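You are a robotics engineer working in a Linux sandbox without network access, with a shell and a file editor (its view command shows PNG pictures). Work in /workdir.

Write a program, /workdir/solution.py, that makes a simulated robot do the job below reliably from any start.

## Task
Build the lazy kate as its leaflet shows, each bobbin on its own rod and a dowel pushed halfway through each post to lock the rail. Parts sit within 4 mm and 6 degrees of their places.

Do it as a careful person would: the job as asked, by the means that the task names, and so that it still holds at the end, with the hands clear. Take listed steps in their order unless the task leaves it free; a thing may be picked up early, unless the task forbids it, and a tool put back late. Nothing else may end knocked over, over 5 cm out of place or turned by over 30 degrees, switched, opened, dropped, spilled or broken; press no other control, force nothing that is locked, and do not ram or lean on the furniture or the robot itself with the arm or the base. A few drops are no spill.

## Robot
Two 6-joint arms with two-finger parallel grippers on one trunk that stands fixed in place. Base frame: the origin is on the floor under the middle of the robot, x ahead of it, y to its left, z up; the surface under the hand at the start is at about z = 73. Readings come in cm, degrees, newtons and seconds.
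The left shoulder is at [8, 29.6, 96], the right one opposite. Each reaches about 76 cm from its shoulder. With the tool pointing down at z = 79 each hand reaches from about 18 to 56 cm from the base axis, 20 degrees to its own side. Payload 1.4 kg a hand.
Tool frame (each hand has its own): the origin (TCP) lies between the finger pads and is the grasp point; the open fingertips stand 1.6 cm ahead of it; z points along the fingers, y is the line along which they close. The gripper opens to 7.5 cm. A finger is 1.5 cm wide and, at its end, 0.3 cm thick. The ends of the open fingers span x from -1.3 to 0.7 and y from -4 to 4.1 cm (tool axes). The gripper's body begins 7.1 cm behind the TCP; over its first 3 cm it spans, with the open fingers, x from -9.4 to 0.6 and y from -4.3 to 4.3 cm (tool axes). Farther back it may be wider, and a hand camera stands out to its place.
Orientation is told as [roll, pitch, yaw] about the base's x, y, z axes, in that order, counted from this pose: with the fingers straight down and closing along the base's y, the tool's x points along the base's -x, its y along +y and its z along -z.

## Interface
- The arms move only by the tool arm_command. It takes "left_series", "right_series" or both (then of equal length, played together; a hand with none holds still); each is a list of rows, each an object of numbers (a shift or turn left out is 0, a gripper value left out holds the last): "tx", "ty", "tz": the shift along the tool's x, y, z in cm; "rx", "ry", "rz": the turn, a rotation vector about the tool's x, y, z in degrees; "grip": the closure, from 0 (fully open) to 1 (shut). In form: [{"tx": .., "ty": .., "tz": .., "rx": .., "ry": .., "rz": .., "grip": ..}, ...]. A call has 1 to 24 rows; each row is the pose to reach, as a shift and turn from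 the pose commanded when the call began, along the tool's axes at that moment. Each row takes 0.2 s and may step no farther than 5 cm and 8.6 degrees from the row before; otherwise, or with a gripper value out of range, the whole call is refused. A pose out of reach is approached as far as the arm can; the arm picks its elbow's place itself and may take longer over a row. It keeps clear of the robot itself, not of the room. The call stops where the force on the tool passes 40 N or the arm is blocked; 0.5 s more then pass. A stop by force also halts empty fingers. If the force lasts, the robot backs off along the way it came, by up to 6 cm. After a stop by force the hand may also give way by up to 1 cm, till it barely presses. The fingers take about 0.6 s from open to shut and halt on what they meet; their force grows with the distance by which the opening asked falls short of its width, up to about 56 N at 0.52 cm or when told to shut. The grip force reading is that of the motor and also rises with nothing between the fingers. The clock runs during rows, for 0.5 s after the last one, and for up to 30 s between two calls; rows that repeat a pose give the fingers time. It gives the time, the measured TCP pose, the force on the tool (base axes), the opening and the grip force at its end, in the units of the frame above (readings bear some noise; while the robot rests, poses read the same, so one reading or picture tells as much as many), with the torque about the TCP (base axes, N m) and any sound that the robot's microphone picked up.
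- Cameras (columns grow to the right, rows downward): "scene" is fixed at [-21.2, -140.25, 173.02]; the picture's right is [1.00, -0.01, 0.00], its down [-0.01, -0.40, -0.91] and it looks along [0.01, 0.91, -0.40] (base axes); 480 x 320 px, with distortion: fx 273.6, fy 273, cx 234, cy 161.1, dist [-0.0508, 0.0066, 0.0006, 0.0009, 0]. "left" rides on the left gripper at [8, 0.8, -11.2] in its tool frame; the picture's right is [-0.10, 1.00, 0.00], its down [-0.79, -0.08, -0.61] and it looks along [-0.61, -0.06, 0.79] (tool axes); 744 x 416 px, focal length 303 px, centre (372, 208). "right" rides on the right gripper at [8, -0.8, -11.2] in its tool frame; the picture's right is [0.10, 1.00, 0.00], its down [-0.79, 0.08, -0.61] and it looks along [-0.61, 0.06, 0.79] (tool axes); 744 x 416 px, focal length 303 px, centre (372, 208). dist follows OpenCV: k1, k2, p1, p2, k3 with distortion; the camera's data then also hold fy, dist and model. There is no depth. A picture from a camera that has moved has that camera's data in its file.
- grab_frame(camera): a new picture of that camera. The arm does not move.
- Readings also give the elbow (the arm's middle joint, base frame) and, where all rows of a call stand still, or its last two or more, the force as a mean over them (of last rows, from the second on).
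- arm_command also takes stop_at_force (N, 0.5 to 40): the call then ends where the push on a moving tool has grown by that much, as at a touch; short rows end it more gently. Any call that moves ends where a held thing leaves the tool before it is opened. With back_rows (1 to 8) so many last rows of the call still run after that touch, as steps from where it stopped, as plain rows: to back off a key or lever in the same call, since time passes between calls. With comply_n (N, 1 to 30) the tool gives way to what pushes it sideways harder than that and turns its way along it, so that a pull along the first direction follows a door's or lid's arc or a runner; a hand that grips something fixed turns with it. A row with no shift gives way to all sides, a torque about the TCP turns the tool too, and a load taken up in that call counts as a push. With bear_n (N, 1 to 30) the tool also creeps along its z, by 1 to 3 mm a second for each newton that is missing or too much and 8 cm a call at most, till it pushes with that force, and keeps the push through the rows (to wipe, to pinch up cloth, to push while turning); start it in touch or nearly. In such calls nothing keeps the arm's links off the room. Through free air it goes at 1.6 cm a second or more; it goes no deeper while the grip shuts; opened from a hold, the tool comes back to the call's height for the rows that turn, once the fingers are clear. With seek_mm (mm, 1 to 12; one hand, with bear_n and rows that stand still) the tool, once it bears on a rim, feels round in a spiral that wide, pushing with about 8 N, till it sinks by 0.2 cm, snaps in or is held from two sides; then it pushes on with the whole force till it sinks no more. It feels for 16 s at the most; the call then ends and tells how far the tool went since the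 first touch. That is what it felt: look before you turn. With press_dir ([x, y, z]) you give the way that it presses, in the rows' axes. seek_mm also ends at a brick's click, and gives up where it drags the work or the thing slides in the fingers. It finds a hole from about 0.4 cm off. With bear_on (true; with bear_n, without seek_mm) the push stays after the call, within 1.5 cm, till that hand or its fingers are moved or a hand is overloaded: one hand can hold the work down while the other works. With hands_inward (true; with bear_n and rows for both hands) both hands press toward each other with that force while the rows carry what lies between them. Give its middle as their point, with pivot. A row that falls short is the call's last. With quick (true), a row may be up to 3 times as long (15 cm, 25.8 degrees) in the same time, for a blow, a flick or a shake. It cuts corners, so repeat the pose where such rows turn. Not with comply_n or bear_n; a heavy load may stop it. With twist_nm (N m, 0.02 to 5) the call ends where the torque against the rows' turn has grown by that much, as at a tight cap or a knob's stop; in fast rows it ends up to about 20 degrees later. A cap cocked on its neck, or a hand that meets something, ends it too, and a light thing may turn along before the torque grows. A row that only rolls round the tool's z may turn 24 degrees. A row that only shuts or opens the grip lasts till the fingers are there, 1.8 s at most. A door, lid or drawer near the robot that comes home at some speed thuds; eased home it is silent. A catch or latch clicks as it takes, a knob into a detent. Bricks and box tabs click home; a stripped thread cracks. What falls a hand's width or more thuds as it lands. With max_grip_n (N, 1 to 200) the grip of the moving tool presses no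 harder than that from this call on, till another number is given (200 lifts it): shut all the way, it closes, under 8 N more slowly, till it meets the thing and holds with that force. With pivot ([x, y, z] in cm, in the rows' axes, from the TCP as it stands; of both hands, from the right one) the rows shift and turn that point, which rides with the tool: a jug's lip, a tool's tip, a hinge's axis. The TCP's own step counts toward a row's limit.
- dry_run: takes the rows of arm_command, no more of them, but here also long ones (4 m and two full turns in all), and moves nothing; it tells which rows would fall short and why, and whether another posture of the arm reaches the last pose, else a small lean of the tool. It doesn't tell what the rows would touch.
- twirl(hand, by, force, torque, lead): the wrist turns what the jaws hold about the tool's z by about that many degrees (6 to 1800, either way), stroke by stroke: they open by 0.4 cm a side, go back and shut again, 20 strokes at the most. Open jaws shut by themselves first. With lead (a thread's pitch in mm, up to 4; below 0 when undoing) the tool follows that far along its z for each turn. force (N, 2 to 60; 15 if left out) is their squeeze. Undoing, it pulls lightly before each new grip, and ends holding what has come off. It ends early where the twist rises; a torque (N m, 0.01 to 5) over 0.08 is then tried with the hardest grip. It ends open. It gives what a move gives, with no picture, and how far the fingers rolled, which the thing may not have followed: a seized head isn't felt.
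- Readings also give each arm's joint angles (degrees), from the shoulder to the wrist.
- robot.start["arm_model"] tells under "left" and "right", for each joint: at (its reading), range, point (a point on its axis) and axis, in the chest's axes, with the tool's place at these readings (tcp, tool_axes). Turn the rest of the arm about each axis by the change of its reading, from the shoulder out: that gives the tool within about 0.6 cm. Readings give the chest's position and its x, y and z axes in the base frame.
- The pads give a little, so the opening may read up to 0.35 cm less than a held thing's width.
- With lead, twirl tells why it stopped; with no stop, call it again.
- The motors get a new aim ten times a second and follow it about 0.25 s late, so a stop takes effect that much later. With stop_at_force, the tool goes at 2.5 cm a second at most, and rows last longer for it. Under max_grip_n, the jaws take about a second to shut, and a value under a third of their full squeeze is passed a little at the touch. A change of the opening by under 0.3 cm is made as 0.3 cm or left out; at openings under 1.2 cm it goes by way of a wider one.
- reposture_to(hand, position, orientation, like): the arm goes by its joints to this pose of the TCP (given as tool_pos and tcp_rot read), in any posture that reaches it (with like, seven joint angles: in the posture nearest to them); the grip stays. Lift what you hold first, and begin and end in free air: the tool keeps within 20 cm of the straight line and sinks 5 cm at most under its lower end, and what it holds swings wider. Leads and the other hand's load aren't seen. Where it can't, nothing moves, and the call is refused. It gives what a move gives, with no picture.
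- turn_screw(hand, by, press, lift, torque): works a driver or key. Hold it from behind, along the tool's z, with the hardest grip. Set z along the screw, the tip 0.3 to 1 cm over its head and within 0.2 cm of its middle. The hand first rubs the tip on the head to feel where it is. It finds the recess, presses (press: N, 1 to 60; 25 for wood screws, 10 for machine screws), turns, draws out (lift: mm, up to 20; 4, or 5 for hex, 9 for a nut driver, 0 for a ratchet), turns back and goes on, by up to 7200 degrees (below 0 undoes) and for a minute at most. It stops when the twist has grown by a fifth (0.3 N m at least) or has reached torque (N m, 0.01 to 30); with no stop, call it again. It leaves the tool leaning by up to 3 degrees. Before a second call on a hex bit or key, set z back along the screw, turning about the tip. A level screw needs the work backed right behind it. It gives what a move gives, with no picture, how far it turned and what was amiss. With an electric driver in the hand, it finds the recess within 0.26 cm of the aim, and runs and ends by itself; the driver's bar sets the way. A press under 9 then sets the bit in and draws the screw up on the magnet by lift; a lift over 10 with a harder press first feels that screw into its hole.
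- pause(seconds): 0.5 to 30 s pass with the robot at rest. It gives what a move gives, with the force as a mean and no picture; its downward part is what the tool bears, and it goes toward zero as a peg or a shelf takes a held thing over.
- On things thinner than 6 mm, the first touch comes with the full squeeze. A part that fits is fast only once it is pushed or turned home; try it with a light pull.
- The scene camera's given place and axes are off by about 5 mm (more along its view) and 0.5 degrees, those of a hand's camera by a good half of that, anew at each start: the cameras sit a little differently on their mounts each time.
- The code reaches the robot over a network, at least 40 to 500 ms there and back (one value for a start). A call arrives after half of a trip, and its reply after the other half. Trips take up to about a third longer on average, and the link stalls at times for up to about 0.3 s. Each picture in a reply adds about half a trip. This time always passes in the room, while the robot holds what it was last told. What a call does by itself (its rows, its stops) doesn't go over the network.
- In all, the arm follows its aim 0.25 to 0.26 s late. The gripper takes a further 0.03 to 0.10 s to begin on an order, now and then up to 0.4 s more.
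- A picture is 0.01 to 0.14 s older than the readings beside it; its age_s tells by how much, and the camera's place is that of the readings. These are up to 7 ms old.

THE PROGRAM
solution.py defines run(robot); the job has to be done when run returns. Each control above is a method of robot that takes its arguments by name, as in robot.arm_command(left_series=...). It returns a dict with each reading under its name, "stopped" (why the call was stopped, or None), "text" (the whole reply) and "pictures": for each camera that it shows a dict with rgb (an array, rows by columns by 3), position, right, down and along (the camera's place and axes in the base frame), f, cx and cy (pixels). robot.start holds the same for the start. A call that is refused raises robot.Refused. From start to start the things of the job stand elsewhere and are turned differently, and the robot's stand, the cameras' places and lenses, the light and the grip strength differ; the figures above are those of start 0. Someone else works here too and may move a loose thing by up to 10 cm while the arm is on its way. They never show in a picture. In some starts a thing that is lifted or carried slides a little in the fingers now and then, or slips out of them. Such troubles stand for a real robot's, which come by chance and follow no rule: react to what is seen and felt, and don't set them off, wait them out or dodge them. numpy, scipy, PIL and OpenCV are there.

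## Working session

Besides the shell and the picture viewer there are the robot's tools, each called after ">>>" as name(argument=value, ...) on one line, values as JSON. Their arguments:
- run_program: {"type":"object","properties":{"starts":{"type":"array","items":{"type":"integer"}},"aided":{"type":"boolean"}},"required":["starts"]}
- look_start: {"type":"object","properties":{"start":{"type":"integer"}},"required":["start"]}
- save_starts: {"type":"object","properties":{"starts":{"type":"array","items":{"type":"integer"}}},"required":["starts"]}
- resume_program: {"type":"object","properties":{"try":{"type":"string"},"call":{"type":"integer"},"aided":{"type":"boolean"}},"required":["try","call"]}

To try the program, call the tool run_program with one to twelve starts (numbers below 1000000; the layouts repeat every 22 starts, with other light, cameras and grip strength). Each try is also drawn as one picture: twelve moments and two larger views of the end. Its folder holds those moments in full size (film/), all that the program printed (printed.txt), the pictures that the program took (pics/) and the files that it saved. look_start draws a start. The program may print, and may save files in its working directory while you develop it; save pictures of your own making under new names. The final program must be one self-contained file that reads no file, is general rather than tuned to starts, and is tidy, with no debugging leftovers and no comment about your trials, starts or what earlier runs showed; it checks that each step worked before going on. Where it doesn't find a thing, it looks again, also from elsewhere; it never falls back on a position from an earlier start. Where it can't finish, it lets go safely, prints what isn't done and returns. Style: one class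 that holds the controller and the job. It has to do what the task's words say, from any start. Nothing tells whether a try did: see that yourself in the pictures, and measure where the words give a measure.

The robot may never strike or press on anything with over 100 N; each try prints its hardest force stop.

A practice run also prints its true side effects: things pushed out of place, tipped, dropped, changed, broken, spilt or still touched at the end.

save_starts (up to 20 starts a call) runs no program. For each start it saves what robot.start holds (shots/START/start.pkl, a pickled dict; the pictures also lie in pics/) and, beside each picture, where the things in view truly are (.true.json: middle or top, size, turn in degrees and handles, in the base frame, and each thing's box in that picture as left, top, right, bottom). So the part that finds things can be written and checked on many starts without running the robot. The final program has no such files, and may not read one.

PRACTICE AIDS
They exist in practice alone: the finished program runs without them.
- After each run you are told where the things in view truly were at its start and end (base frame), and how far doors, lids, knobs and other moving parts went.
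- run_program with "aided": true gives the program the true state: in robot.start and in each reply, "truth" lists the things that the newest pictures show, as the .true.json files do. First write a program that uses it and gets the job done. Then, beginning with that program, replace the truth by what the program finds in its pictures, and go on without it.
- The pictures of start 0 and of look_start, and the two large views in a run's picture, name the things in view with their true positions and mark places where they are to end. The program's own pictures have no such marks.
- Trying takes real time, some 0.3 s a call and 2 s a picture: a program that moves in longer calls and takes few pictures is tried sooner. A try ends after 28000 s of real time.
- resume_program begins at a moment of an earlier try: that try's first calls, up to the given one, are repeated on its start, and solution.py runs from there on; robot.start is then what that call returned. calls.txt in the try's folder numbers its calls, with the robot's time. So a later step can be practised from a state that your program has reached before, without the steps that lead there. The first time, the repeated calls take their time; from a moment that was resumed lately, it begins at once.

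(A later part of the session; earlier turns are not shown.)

```bash
cd /workdir && ls && wc -l src/* && cat src/e_parts.py
```

```text
ba.py
base0.py
cams.pkl
cases.pkl
crop.py
dbg.py
dev.py
ed.py
kin0.py
lg
lib0.py
mk.py
mkcases.py
mont.py
off.py
offlib.py
p1.py
pics
res.py
rough.py
runs
shots
show.py
show2.py
solution.py
src
src_022
src_023
src_024
src_025
src_026
start0
t1.py
t10.py
t11.py
t12.py
t13.py
t14.py
t15.py
t16.py
t17.py
t18.py
t19.py
t2.py
t20.py
t21.py
t22.py
t23.py
t24.py
t25.py
t26.py
t27.py
t28.py
t29.py
t3.py
t30.py
t4.py
t5.py
t6.py
t7.py
t8.py
t9.py
tab.py
v
x1.py
x2.py
x3.py
x4.py
x5.py
x6.py
x7.py
xlib.py
xlib2.py
    71 src/a_geom.py
    94 src/b_model.py
   329 src/c_vision.py
   286 src/d_arm.py
   132 src/e_errors.py
   346 src/e_parts.py
   194 src/f_ctrl.py
   273 src/g_see.py
   217 src/h_grasp.py
   256 src/i_job.py
  2198 total
# ---------------------------------------------------------------- the loose parts

def corners_of(solid):
    """Points whose hull is a solid."""
    angles = np.radians(np.arange(0, 360, 22.5))
    ring = np.column_stack([np.cos(angles), np.sin(angles)]) if solid.kind == 'cylinder' else [(1, 1), (1, -1), (-1, -1), (-1, 1)]
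    return carry(solid.frame, np.array([(x, y, z) for x, y in ring for z in (-1, 1)]) * solid.half)


def grips_at(spots, depths, tilts, sides):
    """Grips as (tool pose in the part's frame, width, merit).

    spots: (y, z, merit); depths: (how far the spot lies ahead of the TCP, merit);
    tilts of the tool from the part's z: (degrees, merit); sides: (heading, width).
    """
    return [(pose((0, y, z), tool_axes(tilt, heading)) @ pose((0, 0, -ahead)), width, bonus + firmness + liking)
            for y, z, bonus in spots for ahead, firmness in depths for tilt, liking in tilts for heading, width in sides]


def grip_table(grips, margin=0.2, slack=5.0):
    """Grips as arrays, with the room in cm and in degrees of a joint that they must leave."""
    poses, widths, merits = map(np.array, zip(*grips))
    return SimpleNamespace(poses=poses, widths=widths, merits=merits, margin=margin, slack=slack)


def loosened(grips, leeway):
    """The same grips, asking for less room."""
    return SimpleNamespace(**{**vars(grips), 'margin': grips.margin - leeway, 'slack': grips.slack * (1 - leeway)})


def traits(solids, grips, ups, depth, turns=24, flips=False, force=200, lift=3.0, hover=2.5, drops=(0.0,), lean=1.0,
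           through=False):
    """What sets one kind of part apart.

    ups: which of its axes may point up when it lies loose; depth: how far it slides from its host's mouth to its seat;
    turns, flips: it looks the same after so many turns about its z, and end for end; force: the grip it is held with;
    lift: what clears its stand; hover: how far before the mouth it is brought, in case it has sunk in the fingers;
    drops: how far short of its seat the hand may let go; lean: its play when seated;
    through: it has no stop and does not fall home, but stays where it is pushed.
    """
    size = np.ptp(np.vstack([corners_of(solid) for solid in solids]), axis=0)
    length = size[2]
    twins = [pose(axes=turn((0, 0, 360 * k / turns))) for k in range(turns)]
    twins += [twin @ pose((0, 0, length), FLIP) for twin in twins if flips]
    grips = [grip for grip in grips if clearance(place_balls(grip[0], HAND_BALLS), [body('', solids)]) > 0.4]
    return dict(solids=solids, colour=max(solids, key=lambda solid: solid.half.prod()).colour, length=length,
                span=size.max(), middle=length / 2 * Z, twins=np.array(twins), round=turns > 2, ups=ups, depth=depth,
                force=force, lift=lift, hover=hover, drops=drops, lean=lean, through=through, grips=grip_table(grips))


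LEANING = [(tilt, 0) for tilt in range(25, 86, 10)]
# A bobbin is held by its top flange, best deep between the fingers, or else by its yarn.
BOBBIN_GRIPS = (grips_at([(0, 7.75, 0)], [(0, 0)], LEANING[:5], [(0, 5.5)])
                + grips_at([(0, 8.75, -0.7), (0, 9.75, -1.4)], [(0, 0)], LEANING, [(0, 5.5)])
                + grips_at([(0, 9.75, -3)], [(0.9, 0)], LEANING, [(0, 5.5)])
                + grips_at([(0, 5, -3)], [(0, 0), (0.6, -0.5)], [(tilt, 0) for tilt in (90, 105, 120, 135)], [(0, 4.8)]))
UPRIGHT = [(30, 0), (40, 0), (50, 0), (60, -0.3), (70, -0.8), (80, -1.5)]
KINDS = {
    'post': traits(POST, grips_at([(0, 9, 0), (0, 10.5, 0), (0, 12, -0.3)], [(0, 0), (0.8, -1)], UPRIGHT,
                                  [(0, 2.8), (90, 2.4)]), [X, Y], 1.8, turns=2, hover=4.0, lean=0.25),
    'rod': traits(ROD, grips_at([(0, 7, 0.3), (0, 8.5, 0), (0, 10, -0.3)], [(0, 0), (1.4, -2)], UPRIGHT, [(0, 0.8)]),
                  [X], 1.9, flips=True, lift=4.2, hover=5.5, lean=2.0),
    'washer': traits(WASHER, grips_at([(0, 0.25, 0)], [(1.0, 0), (1.5, -1.5)],
                                      [(0, -0.8), (15, 0), (25, 0), (35, -0.4), (45, -1.6), (55, -2.6)], [(0, 4.1)]),
                     [Z], 13.1, flips=True, force=20, drops=(3, 4, 5, 6, 7, 8.5)),
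    'rail': traits(RAIL, grips_at([(y, 0.6, -abs(y) / 4) for y in (-7, -3.5, 0, 3.5, 7)], [(1.0, 0), (1.3, -0.5), (1.55, -1.5)],
                                  [(tilt, 0) for tilt in (0, 15, 30, 45)], [(90, 3.0)]),
                   [Z, *unit(np.array([Z + 0.27 * X, Z - 0.27 * X]))], 3.4, turns=2, flips=True),
    'dowel': traits(DOWEL, grips_at([(0, 3.6, 0), (0, 4.6, -0.5), (0, 5.6, -0.5)], [(0.9, 0), (1.4, -1.5)],
                                    [(-tilt, 0) for tilt in (45, 55, 65, 75, 90)], [(0, 0.7)]),
                    [X], 3.9, flips=True, drops=(0.0, 2.0, 2.3), lean=2.5, through=True),
    'guide': traits(GUIDE, grips_at([(0, 4.5, 0), (0, 5.5, 0)], [(0, 0), (1.2, -1.5)], [(15, 0)] + UPRIGHT,
                                    [(0, 1.8), (90, 1.4)]), [X, Y], 1.5, turns=2, hover=3.5),
    'peg': traits(PEG, grips_at([(0, 3.7, 0)], [(0.3, 0), (0.9, -1)], [(0, 0), (15, 0)] + UPRIGHT + [(100, -2), (120, -2),
                                                                                                  (150, -2)], [(0, 2.2)]),
                  [Z, X, -Z], 1.6),
    **{f'{colour} bobbin': traits(bobbin_shape(colour), BOBBIN_GRIPS, [Z, X], 12.6, flips=True, force=40, hover=4.0,
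                                  drops=(0.1, 0.5, 1.0, 2.0))
       for colour in ('red', 'yellow', 'blue')},
}
IN_STAND = spread_of((0.15, 0.15, 0.03), (0.7, 0.7, 2))
IN_FENCE = spread_of((0.1, 0.1, 0.01), (0.05, 0.05, 0.4))
LYING = spread_of((1, 1, 0.2), (2, 2, 10))
SHIFTED = spread_of((0.5, 0.5, 0.1), (1, 1, 3))
TUMBLED = spread_of((1, 1, 0.8), 18)


def make_part(name, stand, seat, hosts, loose=False):
    """A part with the pose that it should start in, the one that it must end in, and what it is joined to there.

    frame and doubt tell where it was last seen; rest and spread where it can be, given what it rests on.
    A loose part has no sure place and has to be found first. failures lists the grips that did not work,
    and alarms counts how often it seemed to be gone when a hand came near.
    """
    return SimpleNamespace(name=name, frame=stand, rest=stand, spread=IN_STAND, doubt=IN_STAND, seat=seat, hosts=hosts,
                           loose=loose, found=not loose, seated=False, attempts=0, failures=[], alarms=0,
                           **KINDS[name])


def list_steps(base):
    """The leaflet's steps, each as its parts in the order in which they are easiest to reach."""
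    def row(y, z):
        return pose((ROW_X, y, z))

    rod_places = (-ROD_Y, 0, ROD_Y)
    posts = [make_part('post', pose((*stand, 0.2)), row(y, 0.6), [base]) for stand, y in zip(POST_STANDS, (-POST_Y, POST_Y))]
    rods = [make_part('rod', pose((*stand, 0)), row(y, 0.5), [base]) for stand, y in zip(ROD_STANDS, rod_places)]
    washers = [make_part('washer', pose((*stand, 0.8)), row(y, BASE_TOP), [rod])
               for stand, y, rod in zip(WASHER_STANDS, rod_places, rods)]
    bobbins = [make_part(f'{colour} bobbin', pose((5, -30, 0)), row(rod_places[k], 2.9), [rods[k]], loose=True)
               for colour, k in (('yellow', 1), ('blue', 0), ('red', 2))]
    rail = make_part('rail', pose((*RAIL_STAND, 0.8)), row(0, 13.6), posts, loose=True)
    dowels = [make_part('dowel', pose((x + 3.2, y, 1.53), turn((0, -90, 0))),
                        post.seat @ pose((3.2, 0, CROSS_HOLE), turn((0, -90, 0))), [post])
              for (x, y), post in zip(DOWEL_STANDS, posts)]
    peg = make_part('peg', pose((*PEG_STAND, 0)), pose((*PEG_HOLE, 0.8)), [base], loose=True)
    guide = make_part('guide', pose((*GUIDE_STAND, 0.2)), pose((*GUIDE_HOLE, 0.9)), [base])
    return [posts, rods, washers, bobbins, [rail], dowels, [peg, guide]]


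def meeting_points(part, height):
    """Where a part's foot, that far short of its seat, meets each of its hosts if they stand as drawn."""
    places = np.array([host.seat[:3, 3] for host in part.hosts])
    return carry(part.seat, height * Z) + places - places.mean(0)


def mouth_doubt(part):
    """How unsure it is where a part's hosts stand, as a vector across its way in."""
    doubts = []
    for host, mouth in zip(part.hosts, meeting_points(part, part.depth)):
        lever = mouth - carry(host.frame, host.middle)
        slopes = part.seat[:3, :2].T @ np.hstack([np.eye(3), np.radians(cross(np.eye(3), lever)).T])
        squares, ways = np.linalg.eigh(slopes @ host.doubt @ slopes.T)
        doubts.append(part.seat[:3, :2] @ ways[:, 1] * np.sqrt(squares[1]))
    return max(doubts, key=np.linalg.norm)


def aim_for(part, height):
    """The pose of a part that far short of its seat, shifted and turned along with its hosts.

    Along its way in it follows them by half, so that it ends near both their middle and its place as drawn.
    """
    drawn, way = meeting_points(part, height), part.seat[:3, 2]
    actual = np.array([carry(host.frame @ inverse(host.seat), point) for host, point in zip(part.hosts, drawn)])
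    actual -= np.outer((actual - drawn) @ way, way) / 2
    skew = np.degrees(cross(unit(drawn[-1] - drawn[0]), unit(actual[-1] - actual[0])))
    return pose(actual.mean(0), turn(skew * Z) @ part.seat[:3, :3])


def misfit(part):
    """How far a part is short of its seat, how far beside its way there, and by what angle it is askew.

    A part that bridges two hosts is farther short at its higher end, by rise.
    """
    height = carry(inverse(aim_for(part, 0)) @ part.frame, part.middle)[2] - part.middle[2]
    relative = inverse(aim_for(part, np.clip(height, 0, part.depth))) @ part.frame
    offset, axes = carry(relative, part.middle) - part.middle, (relative @ part.twins)[:, :3, :3]
    cosine = axes[:, 2, 2] if part.round else (np.trace(axes, axis1=1, axis2=2) - 1) / 2
    return SimpleNamespace(height=np.clip(height, 0, part.depth) + offset[2], aside=np.hypot(*offset[:2]),
                           angle=np.degrees(np.arccos(np.clip(cosine.max(), -1, 1))),
                           rise=abs(relative[2, 1]) * np.ptp(meeting_points(part, 0)[:, 1]) / 2)


def is_entered(part):
    off = misfit(part)
    return -3 < off.height < part.depth - 0.45 and off.aside < 1.2 and off.angle < 15


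def is_caught(part):
    """Whether a part has entered at each of its hosts."""
    off = misfit(part)
    return is_entered(part) and off.height + off.rise < part.depth - 0.45


def is_home(part):
    off = misfit(part)
    low, high = (-0.2, 0.2) if part.through else (-0.5, 0.3 - off.rise)
    return low < off.height < high and off.aside < 0.3 + 0.03 * part.length and off.angle < 5.5


def nearest_twin(part, frame, target):
    """The number of the twin that turns a pose of a part most nearly into another."""
    return np.argmax(np.trace((inverse(target) @ frame @ part.twins)[:, :3, :3], axis1=1, axis2=2))


def host_lean(part):
    return max(angle_between(host.frame[:3, 2], Z) for host in part.hosts)


def settle(part):
    """From now on a part is taken to rest on its seat, with the lean that its fit allows."""
    frame = part.frame @ part.twins[nearest_twin(part, part.frame, part.seat)]
    part.frame, part.rest = shifted(frame, (0, 0, carry(part.seat - frame, part.middle)[2])), part.seat
    part.spread = wobble(part.seat[:3, :3] @ (part.middle - Z), (0.1, 0.1, 0.01), (part.lean, part.lean, 1.0))
    part.seated = True


def pinched(tool, frame, grip):
    """The pose of a part, meant to be held by a grip, once the closing fingers have centred it."""
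    hold = inverse(tool) @ frame
    off = twist_between(inverse(grip), hold, np.zeros(3))
    return tool @ twisted(inverse(grip), off * (1, 0, 1, 0, 1, 0), np.zeros(3))


def verdict(part, fit, fewest=16):
    """Whether a fit shows a part to be there; None where too little of it is in view. Steel mirrors what is near it."""
    if fit.count < fewest:
        return None
    return bool(fit.share > (0.35 if part.colour == 'steel' else 0.52))


def is_clear(part, fit):
    """Whether a fit leaves no doubt."""
    return verdict(part, fit) and fit.share > (0.45 if part.colour == 'steel' else 0.7)


def is_absent(fit):
    """Whether a fit shows beyond doubt that a part is not there."""
    return fit.count >= 30 and fit.share < 0.15


def evidence(part, fit):
    """The edges that a fit found, less what counts against it for those that it missed."""
    return fit.count * (fit.share - (0.2 if part.colour == 'steel' else 0.5))


def support_of(fit):
    return fit.count * (fit.share - 0.3)


def novelty(shun):
    """A merit of lines of sight: steep, and along none of some others."""
    return lambda rays: -sum(3 * np.exp(-(np.linalg.norm(rays - ray, axis=1) / 0.3) ** 2) for ray in shun) - 2 * rays[:, 2]


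def crossing(way, other):
    """A merit of lines of sight: square to another one, when both are seen along a way."""
    return lambda rays: 5 * np.linalg.norm(cross(unit(cross(rays, way)), unit(cross(other, way))), axis=1)


def broadside(way):
    """A merit of lines of sight: square to a way."""
    return lambda rays: -8 * np.abs(rays @ way)


def extremes(part):
    """Points at a part's middle and near its ends."""
    solid = max(part.solids, key=lambda solid: solid.half.prod())
    reach = np.array([0, solid.half[1], part.length / 2]) - 0.2
    return carry(part.frame, part.middle + np.array([(0, 0, 0), (0, 1, 1), (0, -1, 1), (0, 1, -1), (0, -1, -1)]) * reach)


def shows(view, points, scene):
    """Which points a view shows from near enough, with nothing before them."""
    eye = view.frame[:3, 3]
    (pixels, depth), distance = project(view, points), np.linalg.norm(points - eye, axis=1)
    return in_sight(view, pixels, 6) & (depth > 0) & (distance < 52) & (cast(scene, eye, unit(points - eye))[0] > distance - 1)


def resting_poses(part, up, step):
    """The poses of a part that lies with one of its axes up on a level surface at z = 0, its middle over the origin."""
    corners = np.vstack([corners_of(solid) for solid in part.solids]) - part.middle
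    axes = Rotation.align_vectors([Z], [up])[0].as_matrix()
    span = 1 if part.round and abs(up[2]) == 1 else 180 if up[2] or part.twins[-1, 2, 2] < 0 else 360
    return [pose((0, 0, -(corners @ up).min()), turn((0, 0, yaw)) @ axes) @ pose(-part.middle) for yaw in range(0, span, step)]


def level_under(place, bodies):
    """The height of the surface under a place."""
    return 30 - cast(bodies, np.array([place[0], place[1], 30.0]), -Z[None])[0][0]


def exposed(rgb, gain):
    """A colour in brighter or dimmer light. Near the top of its range a camera washes it out."""
    rgb = np.multiply(rgb, gain)
    return 255 - np.maximum(255 - rgb, 10) * np.clip(1.8 - rgb.max() / 250, 0.6, 1)


def colour_gains(view, scene, colour):
    """For every second pixel, from -1 to 1: does it look more like a colour than like what the scene has there?

    Also tells which of these pixels lie before the leaflet, whose drawings have the same colours.
    """
    tones, hidden = view.tone[::2, ::2], view.hidden[::2, ::2]
    pixels = 2 * np.indices(hidden.shape)[::-1].reshape(2, -1).T
    expected = cast(scene, view.frame[:3, 3], rays_of(view, pixels))[1].reshape(tones.shape)
    on_mat, on_paper, in_room, alike = (np.all(expected == TONES[name], -1) for name in ('mat', 'paper', 'room', colour))
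    plain = ~hidden & ~on_paper & ~in_room
    if plain.sum() < 500:
        return np.zeros(hidden.shape, np.float32), on_paper
    light = np.median((tones - expected)[plain & on_mat if (plain & on_mat).sum() > 500 else plain], 0)
    shades = [tone(exposed(COLOURS[colour], shade * np.exp(2 * light[0]))) + light * (0, 1, 1)
              for shade in (0.75, 1.0, 1.25, 1.5, 1.75)]
    unlike_scene, unlike_room, *unlike_shades = (np.linalg.norm((tones - other) * (0.8, 1, 1), axis=-1)
                                                 for other in [expected + light, TONES['room'] + light] + shades)
    unlike_rest = np.minimum(unlike_scene, np.where(on_mat, 0.55, np.minimum(unlike_room, 0.55)))
    gains = np.clip((unlike_rest - np.min(unlike_shades, 0) - 0.03) / 0.2, -1, 1)
    border = cv2.morphologyEx(expected, cv2.MORPH_GRADIENT, np.ones((3, 3))).max(-1) > 0
    return np.where(~hidden & ~in_room & ~alike & ~border, gains, 0).astype(np.float32), on_paper


def match_silhouette(view, part, frame, gains, reach):
    """Slides a part's silhouette over the gains. Gives the best sum and the pixel where its middle then lies."""
    eye = carry(inverse(frame), view.frame[:3, 3])
    solids = sorted((solid for solid in part.solids if solid.colour != 'hole'),
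                    key=lambda solid: -np.linalg.norm(solid.frame[:3, 3] - eye))
    hulls = [np.clip(project(view, carry(frame, corners_of(solid)))[0] / 2, -150, 500) for solid in solids]
    low, high = np.floor(np.vstack(hulls).min(0)).astype(int), np.ceil(np.vstack(hulls).max(0)).astype(int)
    mask = np.zeros((high - low + 1)[::-1], np.float32)
    for solid, hull in zip(solids, hulls):
        cv2.fillConvexPoly(mask, cv2.convexHull(((hull - low) * 8).astype(np.int32)), float(solid.colour == part.colour),
                           shift=3)
    window = cv2.warpAffine(gains, np.column_stack([np.eye(2), reach - low]), tuple((high - low + 1 + 2 * reach).tolist()))
    sums = cv2.matchTemplate(window, mask, cv2.TM_CCORR)
    sums *= 1 - 0.05 * (((np.indices(sums.shape) - reach) / reach) ** 2).sum(0)
    _, best, _, shift = cv2.minMaxLoc(sums)
    return best, project(view, carry(frame, part.middle))[0] + 2 * (np.array(shift) - reach)


def guess_poses(view, part, gains, on_paper, ground):
    """Resting poses of a part that would explain the patches of its colour in a view, the likeliest first."""
    eye = view.frame[:3, 3]

    def laid(resting, pixel):
        ray, middle, level = rays_of(view, pixel), carry(resting, part.middle), 0.0
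        for _ in range(2):
            place = eye + ray * (level + middle[2] - eye[2]) / min(ray[2], -0.15)
            level = np.clip(level_under(place, ground), -0.9, BASE_TOP)
        return shifted(resting, (place[0], place[1], level))

    _, _, boxes, centres = cv2.connectedComponentsWithStats(((gains > 0.3) & ~on_paper).astype(np.uint8))
    guesses = []
    for box, centre in sorted(zip(boxes[1:], 2 * centres[1:]), key=lambda blob: -blob[0][4])[:6]:
        slope = -rays_of(view, centre)[2]
        size = part.span * view.focal * slope / eye[2] / 2
        if box[4] < 12 or slope < 0.3 or not 0.1 * size < box[2:4].max() < 3 * size:
            continue
        for up in part.ups:
            rated = [(*match_silhouette(view, part, laid(resting, centre), gains, 6 + int(size / 2)), resting)
                     for resting in resting_poses(part, up, 10)]
            for _, pixel, resting in sorted(rated, key=lambda entry: -entry[0])[:2]:
                score, pixel = match_silhouette(view, part, laid(resting, pixel), gains, 5)
                guesses.append((score, laid(resting, pixel)))
    return [frame for score, frame in sorted(guesses, key=lambda guess: -guess[0]) if score > 8]
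```

```bash
cd /workdir && cat src/g_see.py
```

```text
    # ------------------------------------------------------------ looking

    def snap(self, arm):
        """A picture from a hand's camera, with the fingers and the other arm masked."""
        view = make_view(self.robot.grab_frame(camera=arm.side)['pictures'][arm.side])
        follow(arm, view.frame @ inverse(arm.read_camera))
        view.arm, view.frame = arm, arm.tool @ arm.camera
        hide_fingers(view, arm.tool, arm.gap)
        other = self.other(arm)
        hide_balls(view, arm_balls(other, other.joints, other.gap))
        return view

    def look(self, arm):
        """Takes a picture and corrects the arm's errors by the base and the stands in it."""
        arm.view = self.snap(arm)
        self.anchor(arm, arm.view)
        return arm.view

    def anchor(self, arm, view):
        guess = view.frame = arm.tool @ arm.camera
        slopes = error_slopes(arm, guess[:3, 3])
        prior = 3 * slopes @ arm.spread @ slopes.T + spread_of(0.1, 0.3)
        search = np.clip(8 * np.sqrt(prior[3:, 3:].trace()), 8, 45)
        fit = fit_camera(view, [self.board, self.base], self.scene, prior, search)
        anchored = fit.share > 0.6 and fit.share * fit.count > 30
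        twist = twist_between(guess, view.frame, guess[:3, 3])
        self.note('anchor', arm.side, round(fit.share, 2), fit.count, twist)
        if anchored:
            absorb(arm, slopes, twist, prior, fit.spread)
        else:
            view.frame = guess
        return anchored

    def vantage(self, arm, points, distances, merit, skip=(), blockers=None, avoid=None):
        """A free tool pose from which the camera shows some points well, and if it can the base too, with its score.

        merit rates the lines of sight; things in skip are seen through; blockers are balls that hide the points,
        and avoid those that the arm keeps away from; both are the other arm if left out.
        """
        points = np.atleast_2d(points).astype(float)
        target = points.mean(0)
        axes = np.array([tool_axes(tilt, heading) for tilt in (-10, 5, 20, 35, 50, 65) for heading in range(-120, 121, 15)])
        spots = np.array([carry(arm.camera, unit(np.array([side, -0.3, 1])) * distance)
                          for side in (-0.45, 0, 0.45) for distance in distances])
        tools = np.tile(np.eye(4), (len(axes) * len(spots), 1, 1))
        tools[:, :3, :3] = axes.repeat(len(spots), 0)
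        tools[:, :3, 3] = target - (spots @ axes.transpose(0, 2, 1)).reshape(-1, 3)
        tools = np.concatenate([arm.tool[None], tools])
        joints = joints_for(arm, tools)
        slack = joint_room(arm.linkage, joints)
        tools, joints, slack = tools[slack > 6], joints[slack > 6], slack[slack > 6]
        cameras = tools @ arm.camera
        eyes = cameras[:, :3, 3]

        def framed(places):
            local = (places - eyes[:, None]) @ cameras[:, :3, :3]
            across, down = np.abs(local[..., 0]) / local[..., 2], local[..., 1] / local[..., 2]
            between = across < (arm.gap / 2 - 0.9) / 14
            return (local[..., 2] > 0) & (across < 1.1) & (down > -0.63) & ((down < -0.17) | between & (down < 0.25))

        seen = framed(points)
        blockers = own_balls(self.other(arm)) if blockers is None else blockers
        avoid = blockers if avoid is None else avoid
        for k, point in enumerate(points):
            rays, lengths = unit(eyes - point), np.linalg.norm(eyes - point, axis=1)
            along = np.clip(rays @ (blockers[:, :3] - point).T, 0, lengths[:, None])
            beside = np.linalg.norm(blockers[:, :3] - point, axis=1) ** 2 + along * (along - 2 * rays @ (blockers[:, :3] - point).T)
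            seen[:, k] &= np.all(beside > (blockers[:, 3] + 0.3) ** 2, axis=1)
            seen[:, k] &= cast(without(self.scene, skip), point, rays)[0] > lengths
        corners = np.array([(x, y, BASE_TOP) for x in (-5.6, 5.6) for y in (-15.5, -5, 5, 15.5)])
        score = (10 * seen.mean(1) + 3 * np.sqrt(framed(corners).mean(1)) + np.minimum(slack, 15) / 15
                 - np.linalg.norm(eyes - target, axis=1) / 8 - np.linalg.norm((joints - arm.joints) * JOINT_LEVERS, axis=1) / 60)
        score += merit(unit(target - eyes)) - np.linalg.norm(carry(arm.foot, arm.linkage.foot) - target) / 15
        for batch in np.array_split(np.argsort(-score), len(score) // 40 + 1):
            balls = arm_balls(arm, joints[batch], arm.gap)
            good = (self.room_for(arm, joints[batch], arm.gap) > 2.5) & (ball_clearance(balls, avoid) > 5.5)
            good &= seen[batch].any(1) & (lowest(balls) > LOOSE_HEIGHT + 1)
            if good.any():
                best = batch[np.argmax(good)]
                return SimpleNamespace(arm=arm, tool=tools[best], score=score[best])
        return None

    def view_of(self, points, distances, merit, skip=()):
        """A view of some points by the free hand that can show them best. None if neither can."""
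        places = [self.vantage(arm, points, distances, merit, skip) for arm in self.arms if not arm.part]
        best = max(filter(None, places), key=lambda place: place.score, default=None)
        if best is None:
            return None
        self.travel(best.arm, best.tool)
        return self.look(best.arm)

    def find_kit(self):
        """Finds where each camera sits on its hand and where the kit lies."""
        for arm in self.arms:
            self.set_gap(arm, FULL_GAP)
        for arm, side in zip(self.arms, (1, -1)):
            self.travel(arm, pose((-17, 24 * side, 27), tool_axes(5, -25 * side)))
        for arm, side in zip(self.arms, (1, -1)):
            for x, y, z, tilt, heading in ((-17, 24, 27, 5, -25), (-20, 20, 31, 12, -10), (-14, 28, 30, 0, -45)):
                self.travel(arm, pose((x, y * side, z), tool_axes(tilt, heading * side)))
                if self.find_base(arm):
                    break
            else:
                raise RuntimeError(f'the {arm.side} camera did not find the base')
        self.unknown = []

    def find_base(self, arm):
        view = self.snap(arm)
        mount = fit_mount([view, make_view(self.robot.start['pictures'][arm.side])], [arm.gap] * 2, arm.read_camera)
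        arm.camera = arm.camera if mount is None else mount
        self.note('mount', arm.side, mount is not None, twist_between(arm.read_camera, arm.camera, arm.camera[:3, 3]))
        guess = view.frame = arm.tool @ arm.camera
        hide_fingers(view, arm.tool, arm.gap)
        best = (0.5, None)
        for shift in sorted(((x, y, 0) for x in range(-12, 13, 4) for y in range(-24, 25, 4)), key=np.linalg.norm):
            view.frame = shifted(guess, shift)
            fit = fit_camera(view, [self.board, self.base], self.scene, spread_of(3, 3), 25)
            best = max(best, (fit.share * (fit.count > 150), view.frame), key=lambda pair: pair[0])
            if best[0] > 0.68:
                break
        self.note('kit', best[0], shift)
        if best[1] is None:
            return False
        shift = BASE_TOP * Z - carry(guess @ inverse(best[1]), BASE_TOP * Z)
        for each in self.arms if arm is self.left else [arm]:
            each.foot = shifted(each.foot, shift * (1, 1, 0))
            locate(each)
        return self.anchor(arm, view)

    def fit_resting(self, part, views, frame, rest, spread):
        slopes = error_slopes(views[0].arm, carry(frame, part.middle))
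        prior = spread + 0.3 * slopes @ views[0].arm.spread @ slopes.T + spread_of(0.005, 0.02)
        return fit_body(views, part, self.scene, frame, rest, prior)

    def sight(self, part, views, spread=None, least=0.0):
        """Corrects the pose of a part that no hand holds. Tells whether it is there, or None if the views can't tell.

        With a spread, it is also looked for that far around. least is a share of its outline that must be found.
        """
        if spread is None:
            fit = self.fit_resting(part, views, part.frame, part.rest, part.spread)
        else:
            starts = [scan_body(views, part, self.scene, carry(part.frame, part.middle), spread), part.frame, part.rest]
            fit = max((self.fit_resting(part, views, start, part.rest, part.spread + 0.25 * spread)
                       for start in starts if start is not None), key=support_of)
        there = verdict(part, fit) and bool(fit.share > least)
        self.note('sight', part.name, there, round(fit.share, 2), fit.count, twist_between(part.rest, fit.frame, carry(part.rest, part.middle)))
        if there:
            part.frame, part.doubt = fit.frame, fit.spread
        return there

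    def sight_held(self, arm, view):
        """Corrects the pose of the part in a hand by that hand's own view or by the other's. Gives the fit."""
        part = arm.part
        guess, centre = part.frame, carry(part.frame, part.middle)
        slopes = error_slopes(arm, centre, float(view.arm is not arm), 1.0)
        prior = 2 * slopes @ arm.spread @ slopes.T + spread_of(0.03, 0.1)
        fit = fit_body([view], part, self.scene, guess, guess, prior)
        self.note('held', 'own' if view.arm is arm else 'witness', part.name, verdict(part, fit), round(fit.share, 2), fit.count, twist_between(guess, fit.frame, centre))
        if verdict(part, fit, 8):
            absorb(arm, slopes, twist_between(guess, fit.frame, centre), prior, fit.spread)
        return fit

    def track_held(self, arm, views, jolt=1.0):
        """Finds how the part lies in the fingers now, and tells whether that worked.

        It may have sunk or swung in them; jolt tells how much it was shaken.
        """
        part, to_kit, across = arm.part, np.kron(np.eye(2), arm.tool[:3, :3]), arm.tool[:3, 1]
        arm.spread[HOLD, HOLD] += jolt ** 2 * hold_spread(0.12, 1.5)
        last, down = part.frame, across * across[2] - Z

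        def fitted(frame):
            slopes = error_slopes(arm, carry(frame, part.middle), 0.0, 1.0)
            return fit_body(views, part, self.scene, frame, frame, slopes @ arm.spread @ slopes.T + spread_of(0.06, 0.3))

        def worth(fit):
            twist = twist_between(last, fit.frame, arm.tool[:3, 3])
            pinched_at = place_balls(arm.tool, np.array([(0, 0, 0, 0.9), (0, 0, 1, 0.6)]))
            if not verdict(part, fit) or clearance(pinched_at, [body('', part.solids, fit.frame)]) > 0 or twist[2] > 1:
                return -np.inf
            return evidence(part, fit) - np.linalg.norm(twist[3:]) / 6 - np.linalg.norm(twist[:3] - down * max(twist[:3] @ down, 0)) * 4

        kept = best = fitted(last)
        for spreads, sinkings in ((((0.6, 6), (1.0, 20), (2.0, 12), (0.6, 40)), np.arange(0.4, 3.3, 0.4)), (((0.5, 5),), (-0.3, 0.3))):
            starts = [scan_body(views, part, self.scene, arm.tool[:3, 3], to_kit @ hold_spread(*spread) @ to_kit.T) for spread in spreads]
            starts += [shifted(part.frame, down * sinking) for sinking in sinkings]
            best = max([best] + [fitted(start) for start in starts if start is not None], key=worth)
            if worth(best) < evidence(part, kept) + 3 + 0.025 * kept.count:
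                break
            part.frame = best.frame
        if part.frame is not last:
            self.note('SLID', twist_between(arm.hold, inverse(arm.tool) @ best.frame, np.zeros(3)), round(evidence(part, kept)), round(worth(best)))
            set_hold(arm, best.frame, 0.3, 3)
        fits = [self.sight_held(arm, view) for view in views]
        return any(verdict(part, fit) for fit in fits) or not any(map(is_absent, fits))

    def fit_loose(self, part, view, guess, spread):
        """Fits a part near a guess, and if that leaves a doubt looks for it as far around as a spread allows."""
        fit = self.fit_resting(part, [view], guess, guess, spread)
        if is_clear(part, fit):
            return fit
        start = scan_body([view], body(part.name, part.solids, guess), without(self.scene, [part]), carry(guess, part.middle), spread)
        return fit if start is None else max(fit, self.fit_resting(part, [view], start, guess, spread), key=support_of)

    def fit_tilted(self, part, view, guess):
        """Fits a part that may lean any way. One view hardly tells its distance, so it is put where it first meets a thing."""
        fit = self.fit_loose(part, view, guess, TUMBLED)
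        ray = unit(carry(fit.frame, part.middle) - view.frame[:3, 3])
        frames = np.array([shifted(fit.frame, ray * step) for step in np.arange(-3, 3, 0.1)])
        rooms = clearance(place_balls(frames, shape_balls(part.solids)), without(self.scene, [part]))
        resting = frames[np.argmax(rooms < 0)]
        return self.fit_resting(part, [view], resting, resting, spread_of(0.1, 4))

    def detect(self, part, view):
        """Looks for a part where it last was and anywhere else in a view. Tells whether it was seen whole and well.

        It is taken to lie level unless only a tilt, as against a stand, explains what the view shows.
        """
        if is_entered(part) and verdict(part, self.sight_seated(part, [view])):
            return True
        best, part.found, well = 0.0, False, False
        gains, on_paper = colour_gains(view, self.scene, part.colour)
        balls, others = shape_balls(part.solids), [other for other in self.parts if other.found]
        guesses = [guess for guess in guess_poses(view, part, gains, on_paper, [self.board, self.base, self.table])
                   if clearance(place_balls(guess, balls), others) > -0.3]
        for guess, tilted in [(guess, False) for guess in [part.rest] + guesses[:7]] + [(guess, True) for guess in guesses[:3]]:
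            if tilted and well:
                break
            fit = self.fit_tilted(part, view, guess) if tilted else self.fit_loose(part, view, guess, LYING)
            centre = carry(guess, part.middle)
            twist = twist_between(guess, fit.frame, centre)
            score = fit.count * (fit.share - (0.3 if part.colour == 'steel' else 0.6))
            score -= 2 + 0.14 * fit.count if tilted else 1.5 * np.linalg.norm(twist[3:5])
            coloured = part.colour == 'steel' or match_silhouette(view, part, fit.frame, gains, 1)[0] > 8
            room = clearance(place_balls(fit.frame, balls), others)
            self.note('detect', part.name, 'tilted' * tilted, round(fit.share, 2), fit.count, round(score, 1), coloured, round(room, 2), carry(fit.frame, part.middle), twist[3:])
            if verdict(part, fit) and coloured and room > -0.3 and score > best:
                best, part.frame, part.found, part.loose = score, fit.frame, True, True
                part.rest = fit.frame if tilted else twisted(guess, twist * (1, 1, 0, 0, 0, 1), centre)
                part.spread, well = 0.2 * TUMBLED if tilted else LYING, fit.share > 0.8 and fit.count > 45
        return well and shows(view, extremes(part), without(self.scene, [part])).all()

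    def look_closer(self, part):
        """Views a part that was only glimpsed from nearer by, until it is seen well or proves not to be there."""
        shun = []
        while part.found and len(shun) < 2:
            view = self.view_of(extremes(part), (21, 28, 37), novelty(shun), [part])
            if view is None or self.detect(part, view):
                return
            shun.append(unit(carry(part.frame, part.middle) - view.frame[:3, 3]))

    def search(self):
        """Looks over the table, from ever new places, until each missing part is found and has been seen whole."""
        spots = np.array([(x, y, 1.5) for x in range(-18, 23, 4) for y in range(-60, 47, 4)])
        spots[:, 2] += BASE_TOP * np.all(np.abs(spots[:, :2]) < BASE[0].half[:2] + 1, axis=1)
        looks, eyes = np.zeros(len(spots)), []
        while self.missing:
            if len(eyes) > 24:
                raise RuntimeError(f'the {self.missing[0].name} was not found')
            last = carry(self.missing[0].frame, self.missing[0].middle)
            cost = np.linalg.norm((spots - last)[:, :2], axis=1) + 35 * looks
            first = spots[np.argmin(cost)]
            near = (np.linalg.norm(spots - first, axis=1) < 16) & (cost < cost.min() + 20)
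            view = self.view_of(spots[near], (30, 37, 44), novelty([unit(first - eye) for eye in eyes[-5:]]))
            looks += 0.4 * near
            eyes.append(first + 30 * Z if view is None else view.frame[:3, 3])
            if view is None:
                continue
            looks += 0.8 * shows(view, spots, self.scene)
            for part in [part for part in self.missing if not self.detect(part, view)]:
                self.look_closer(part)
```

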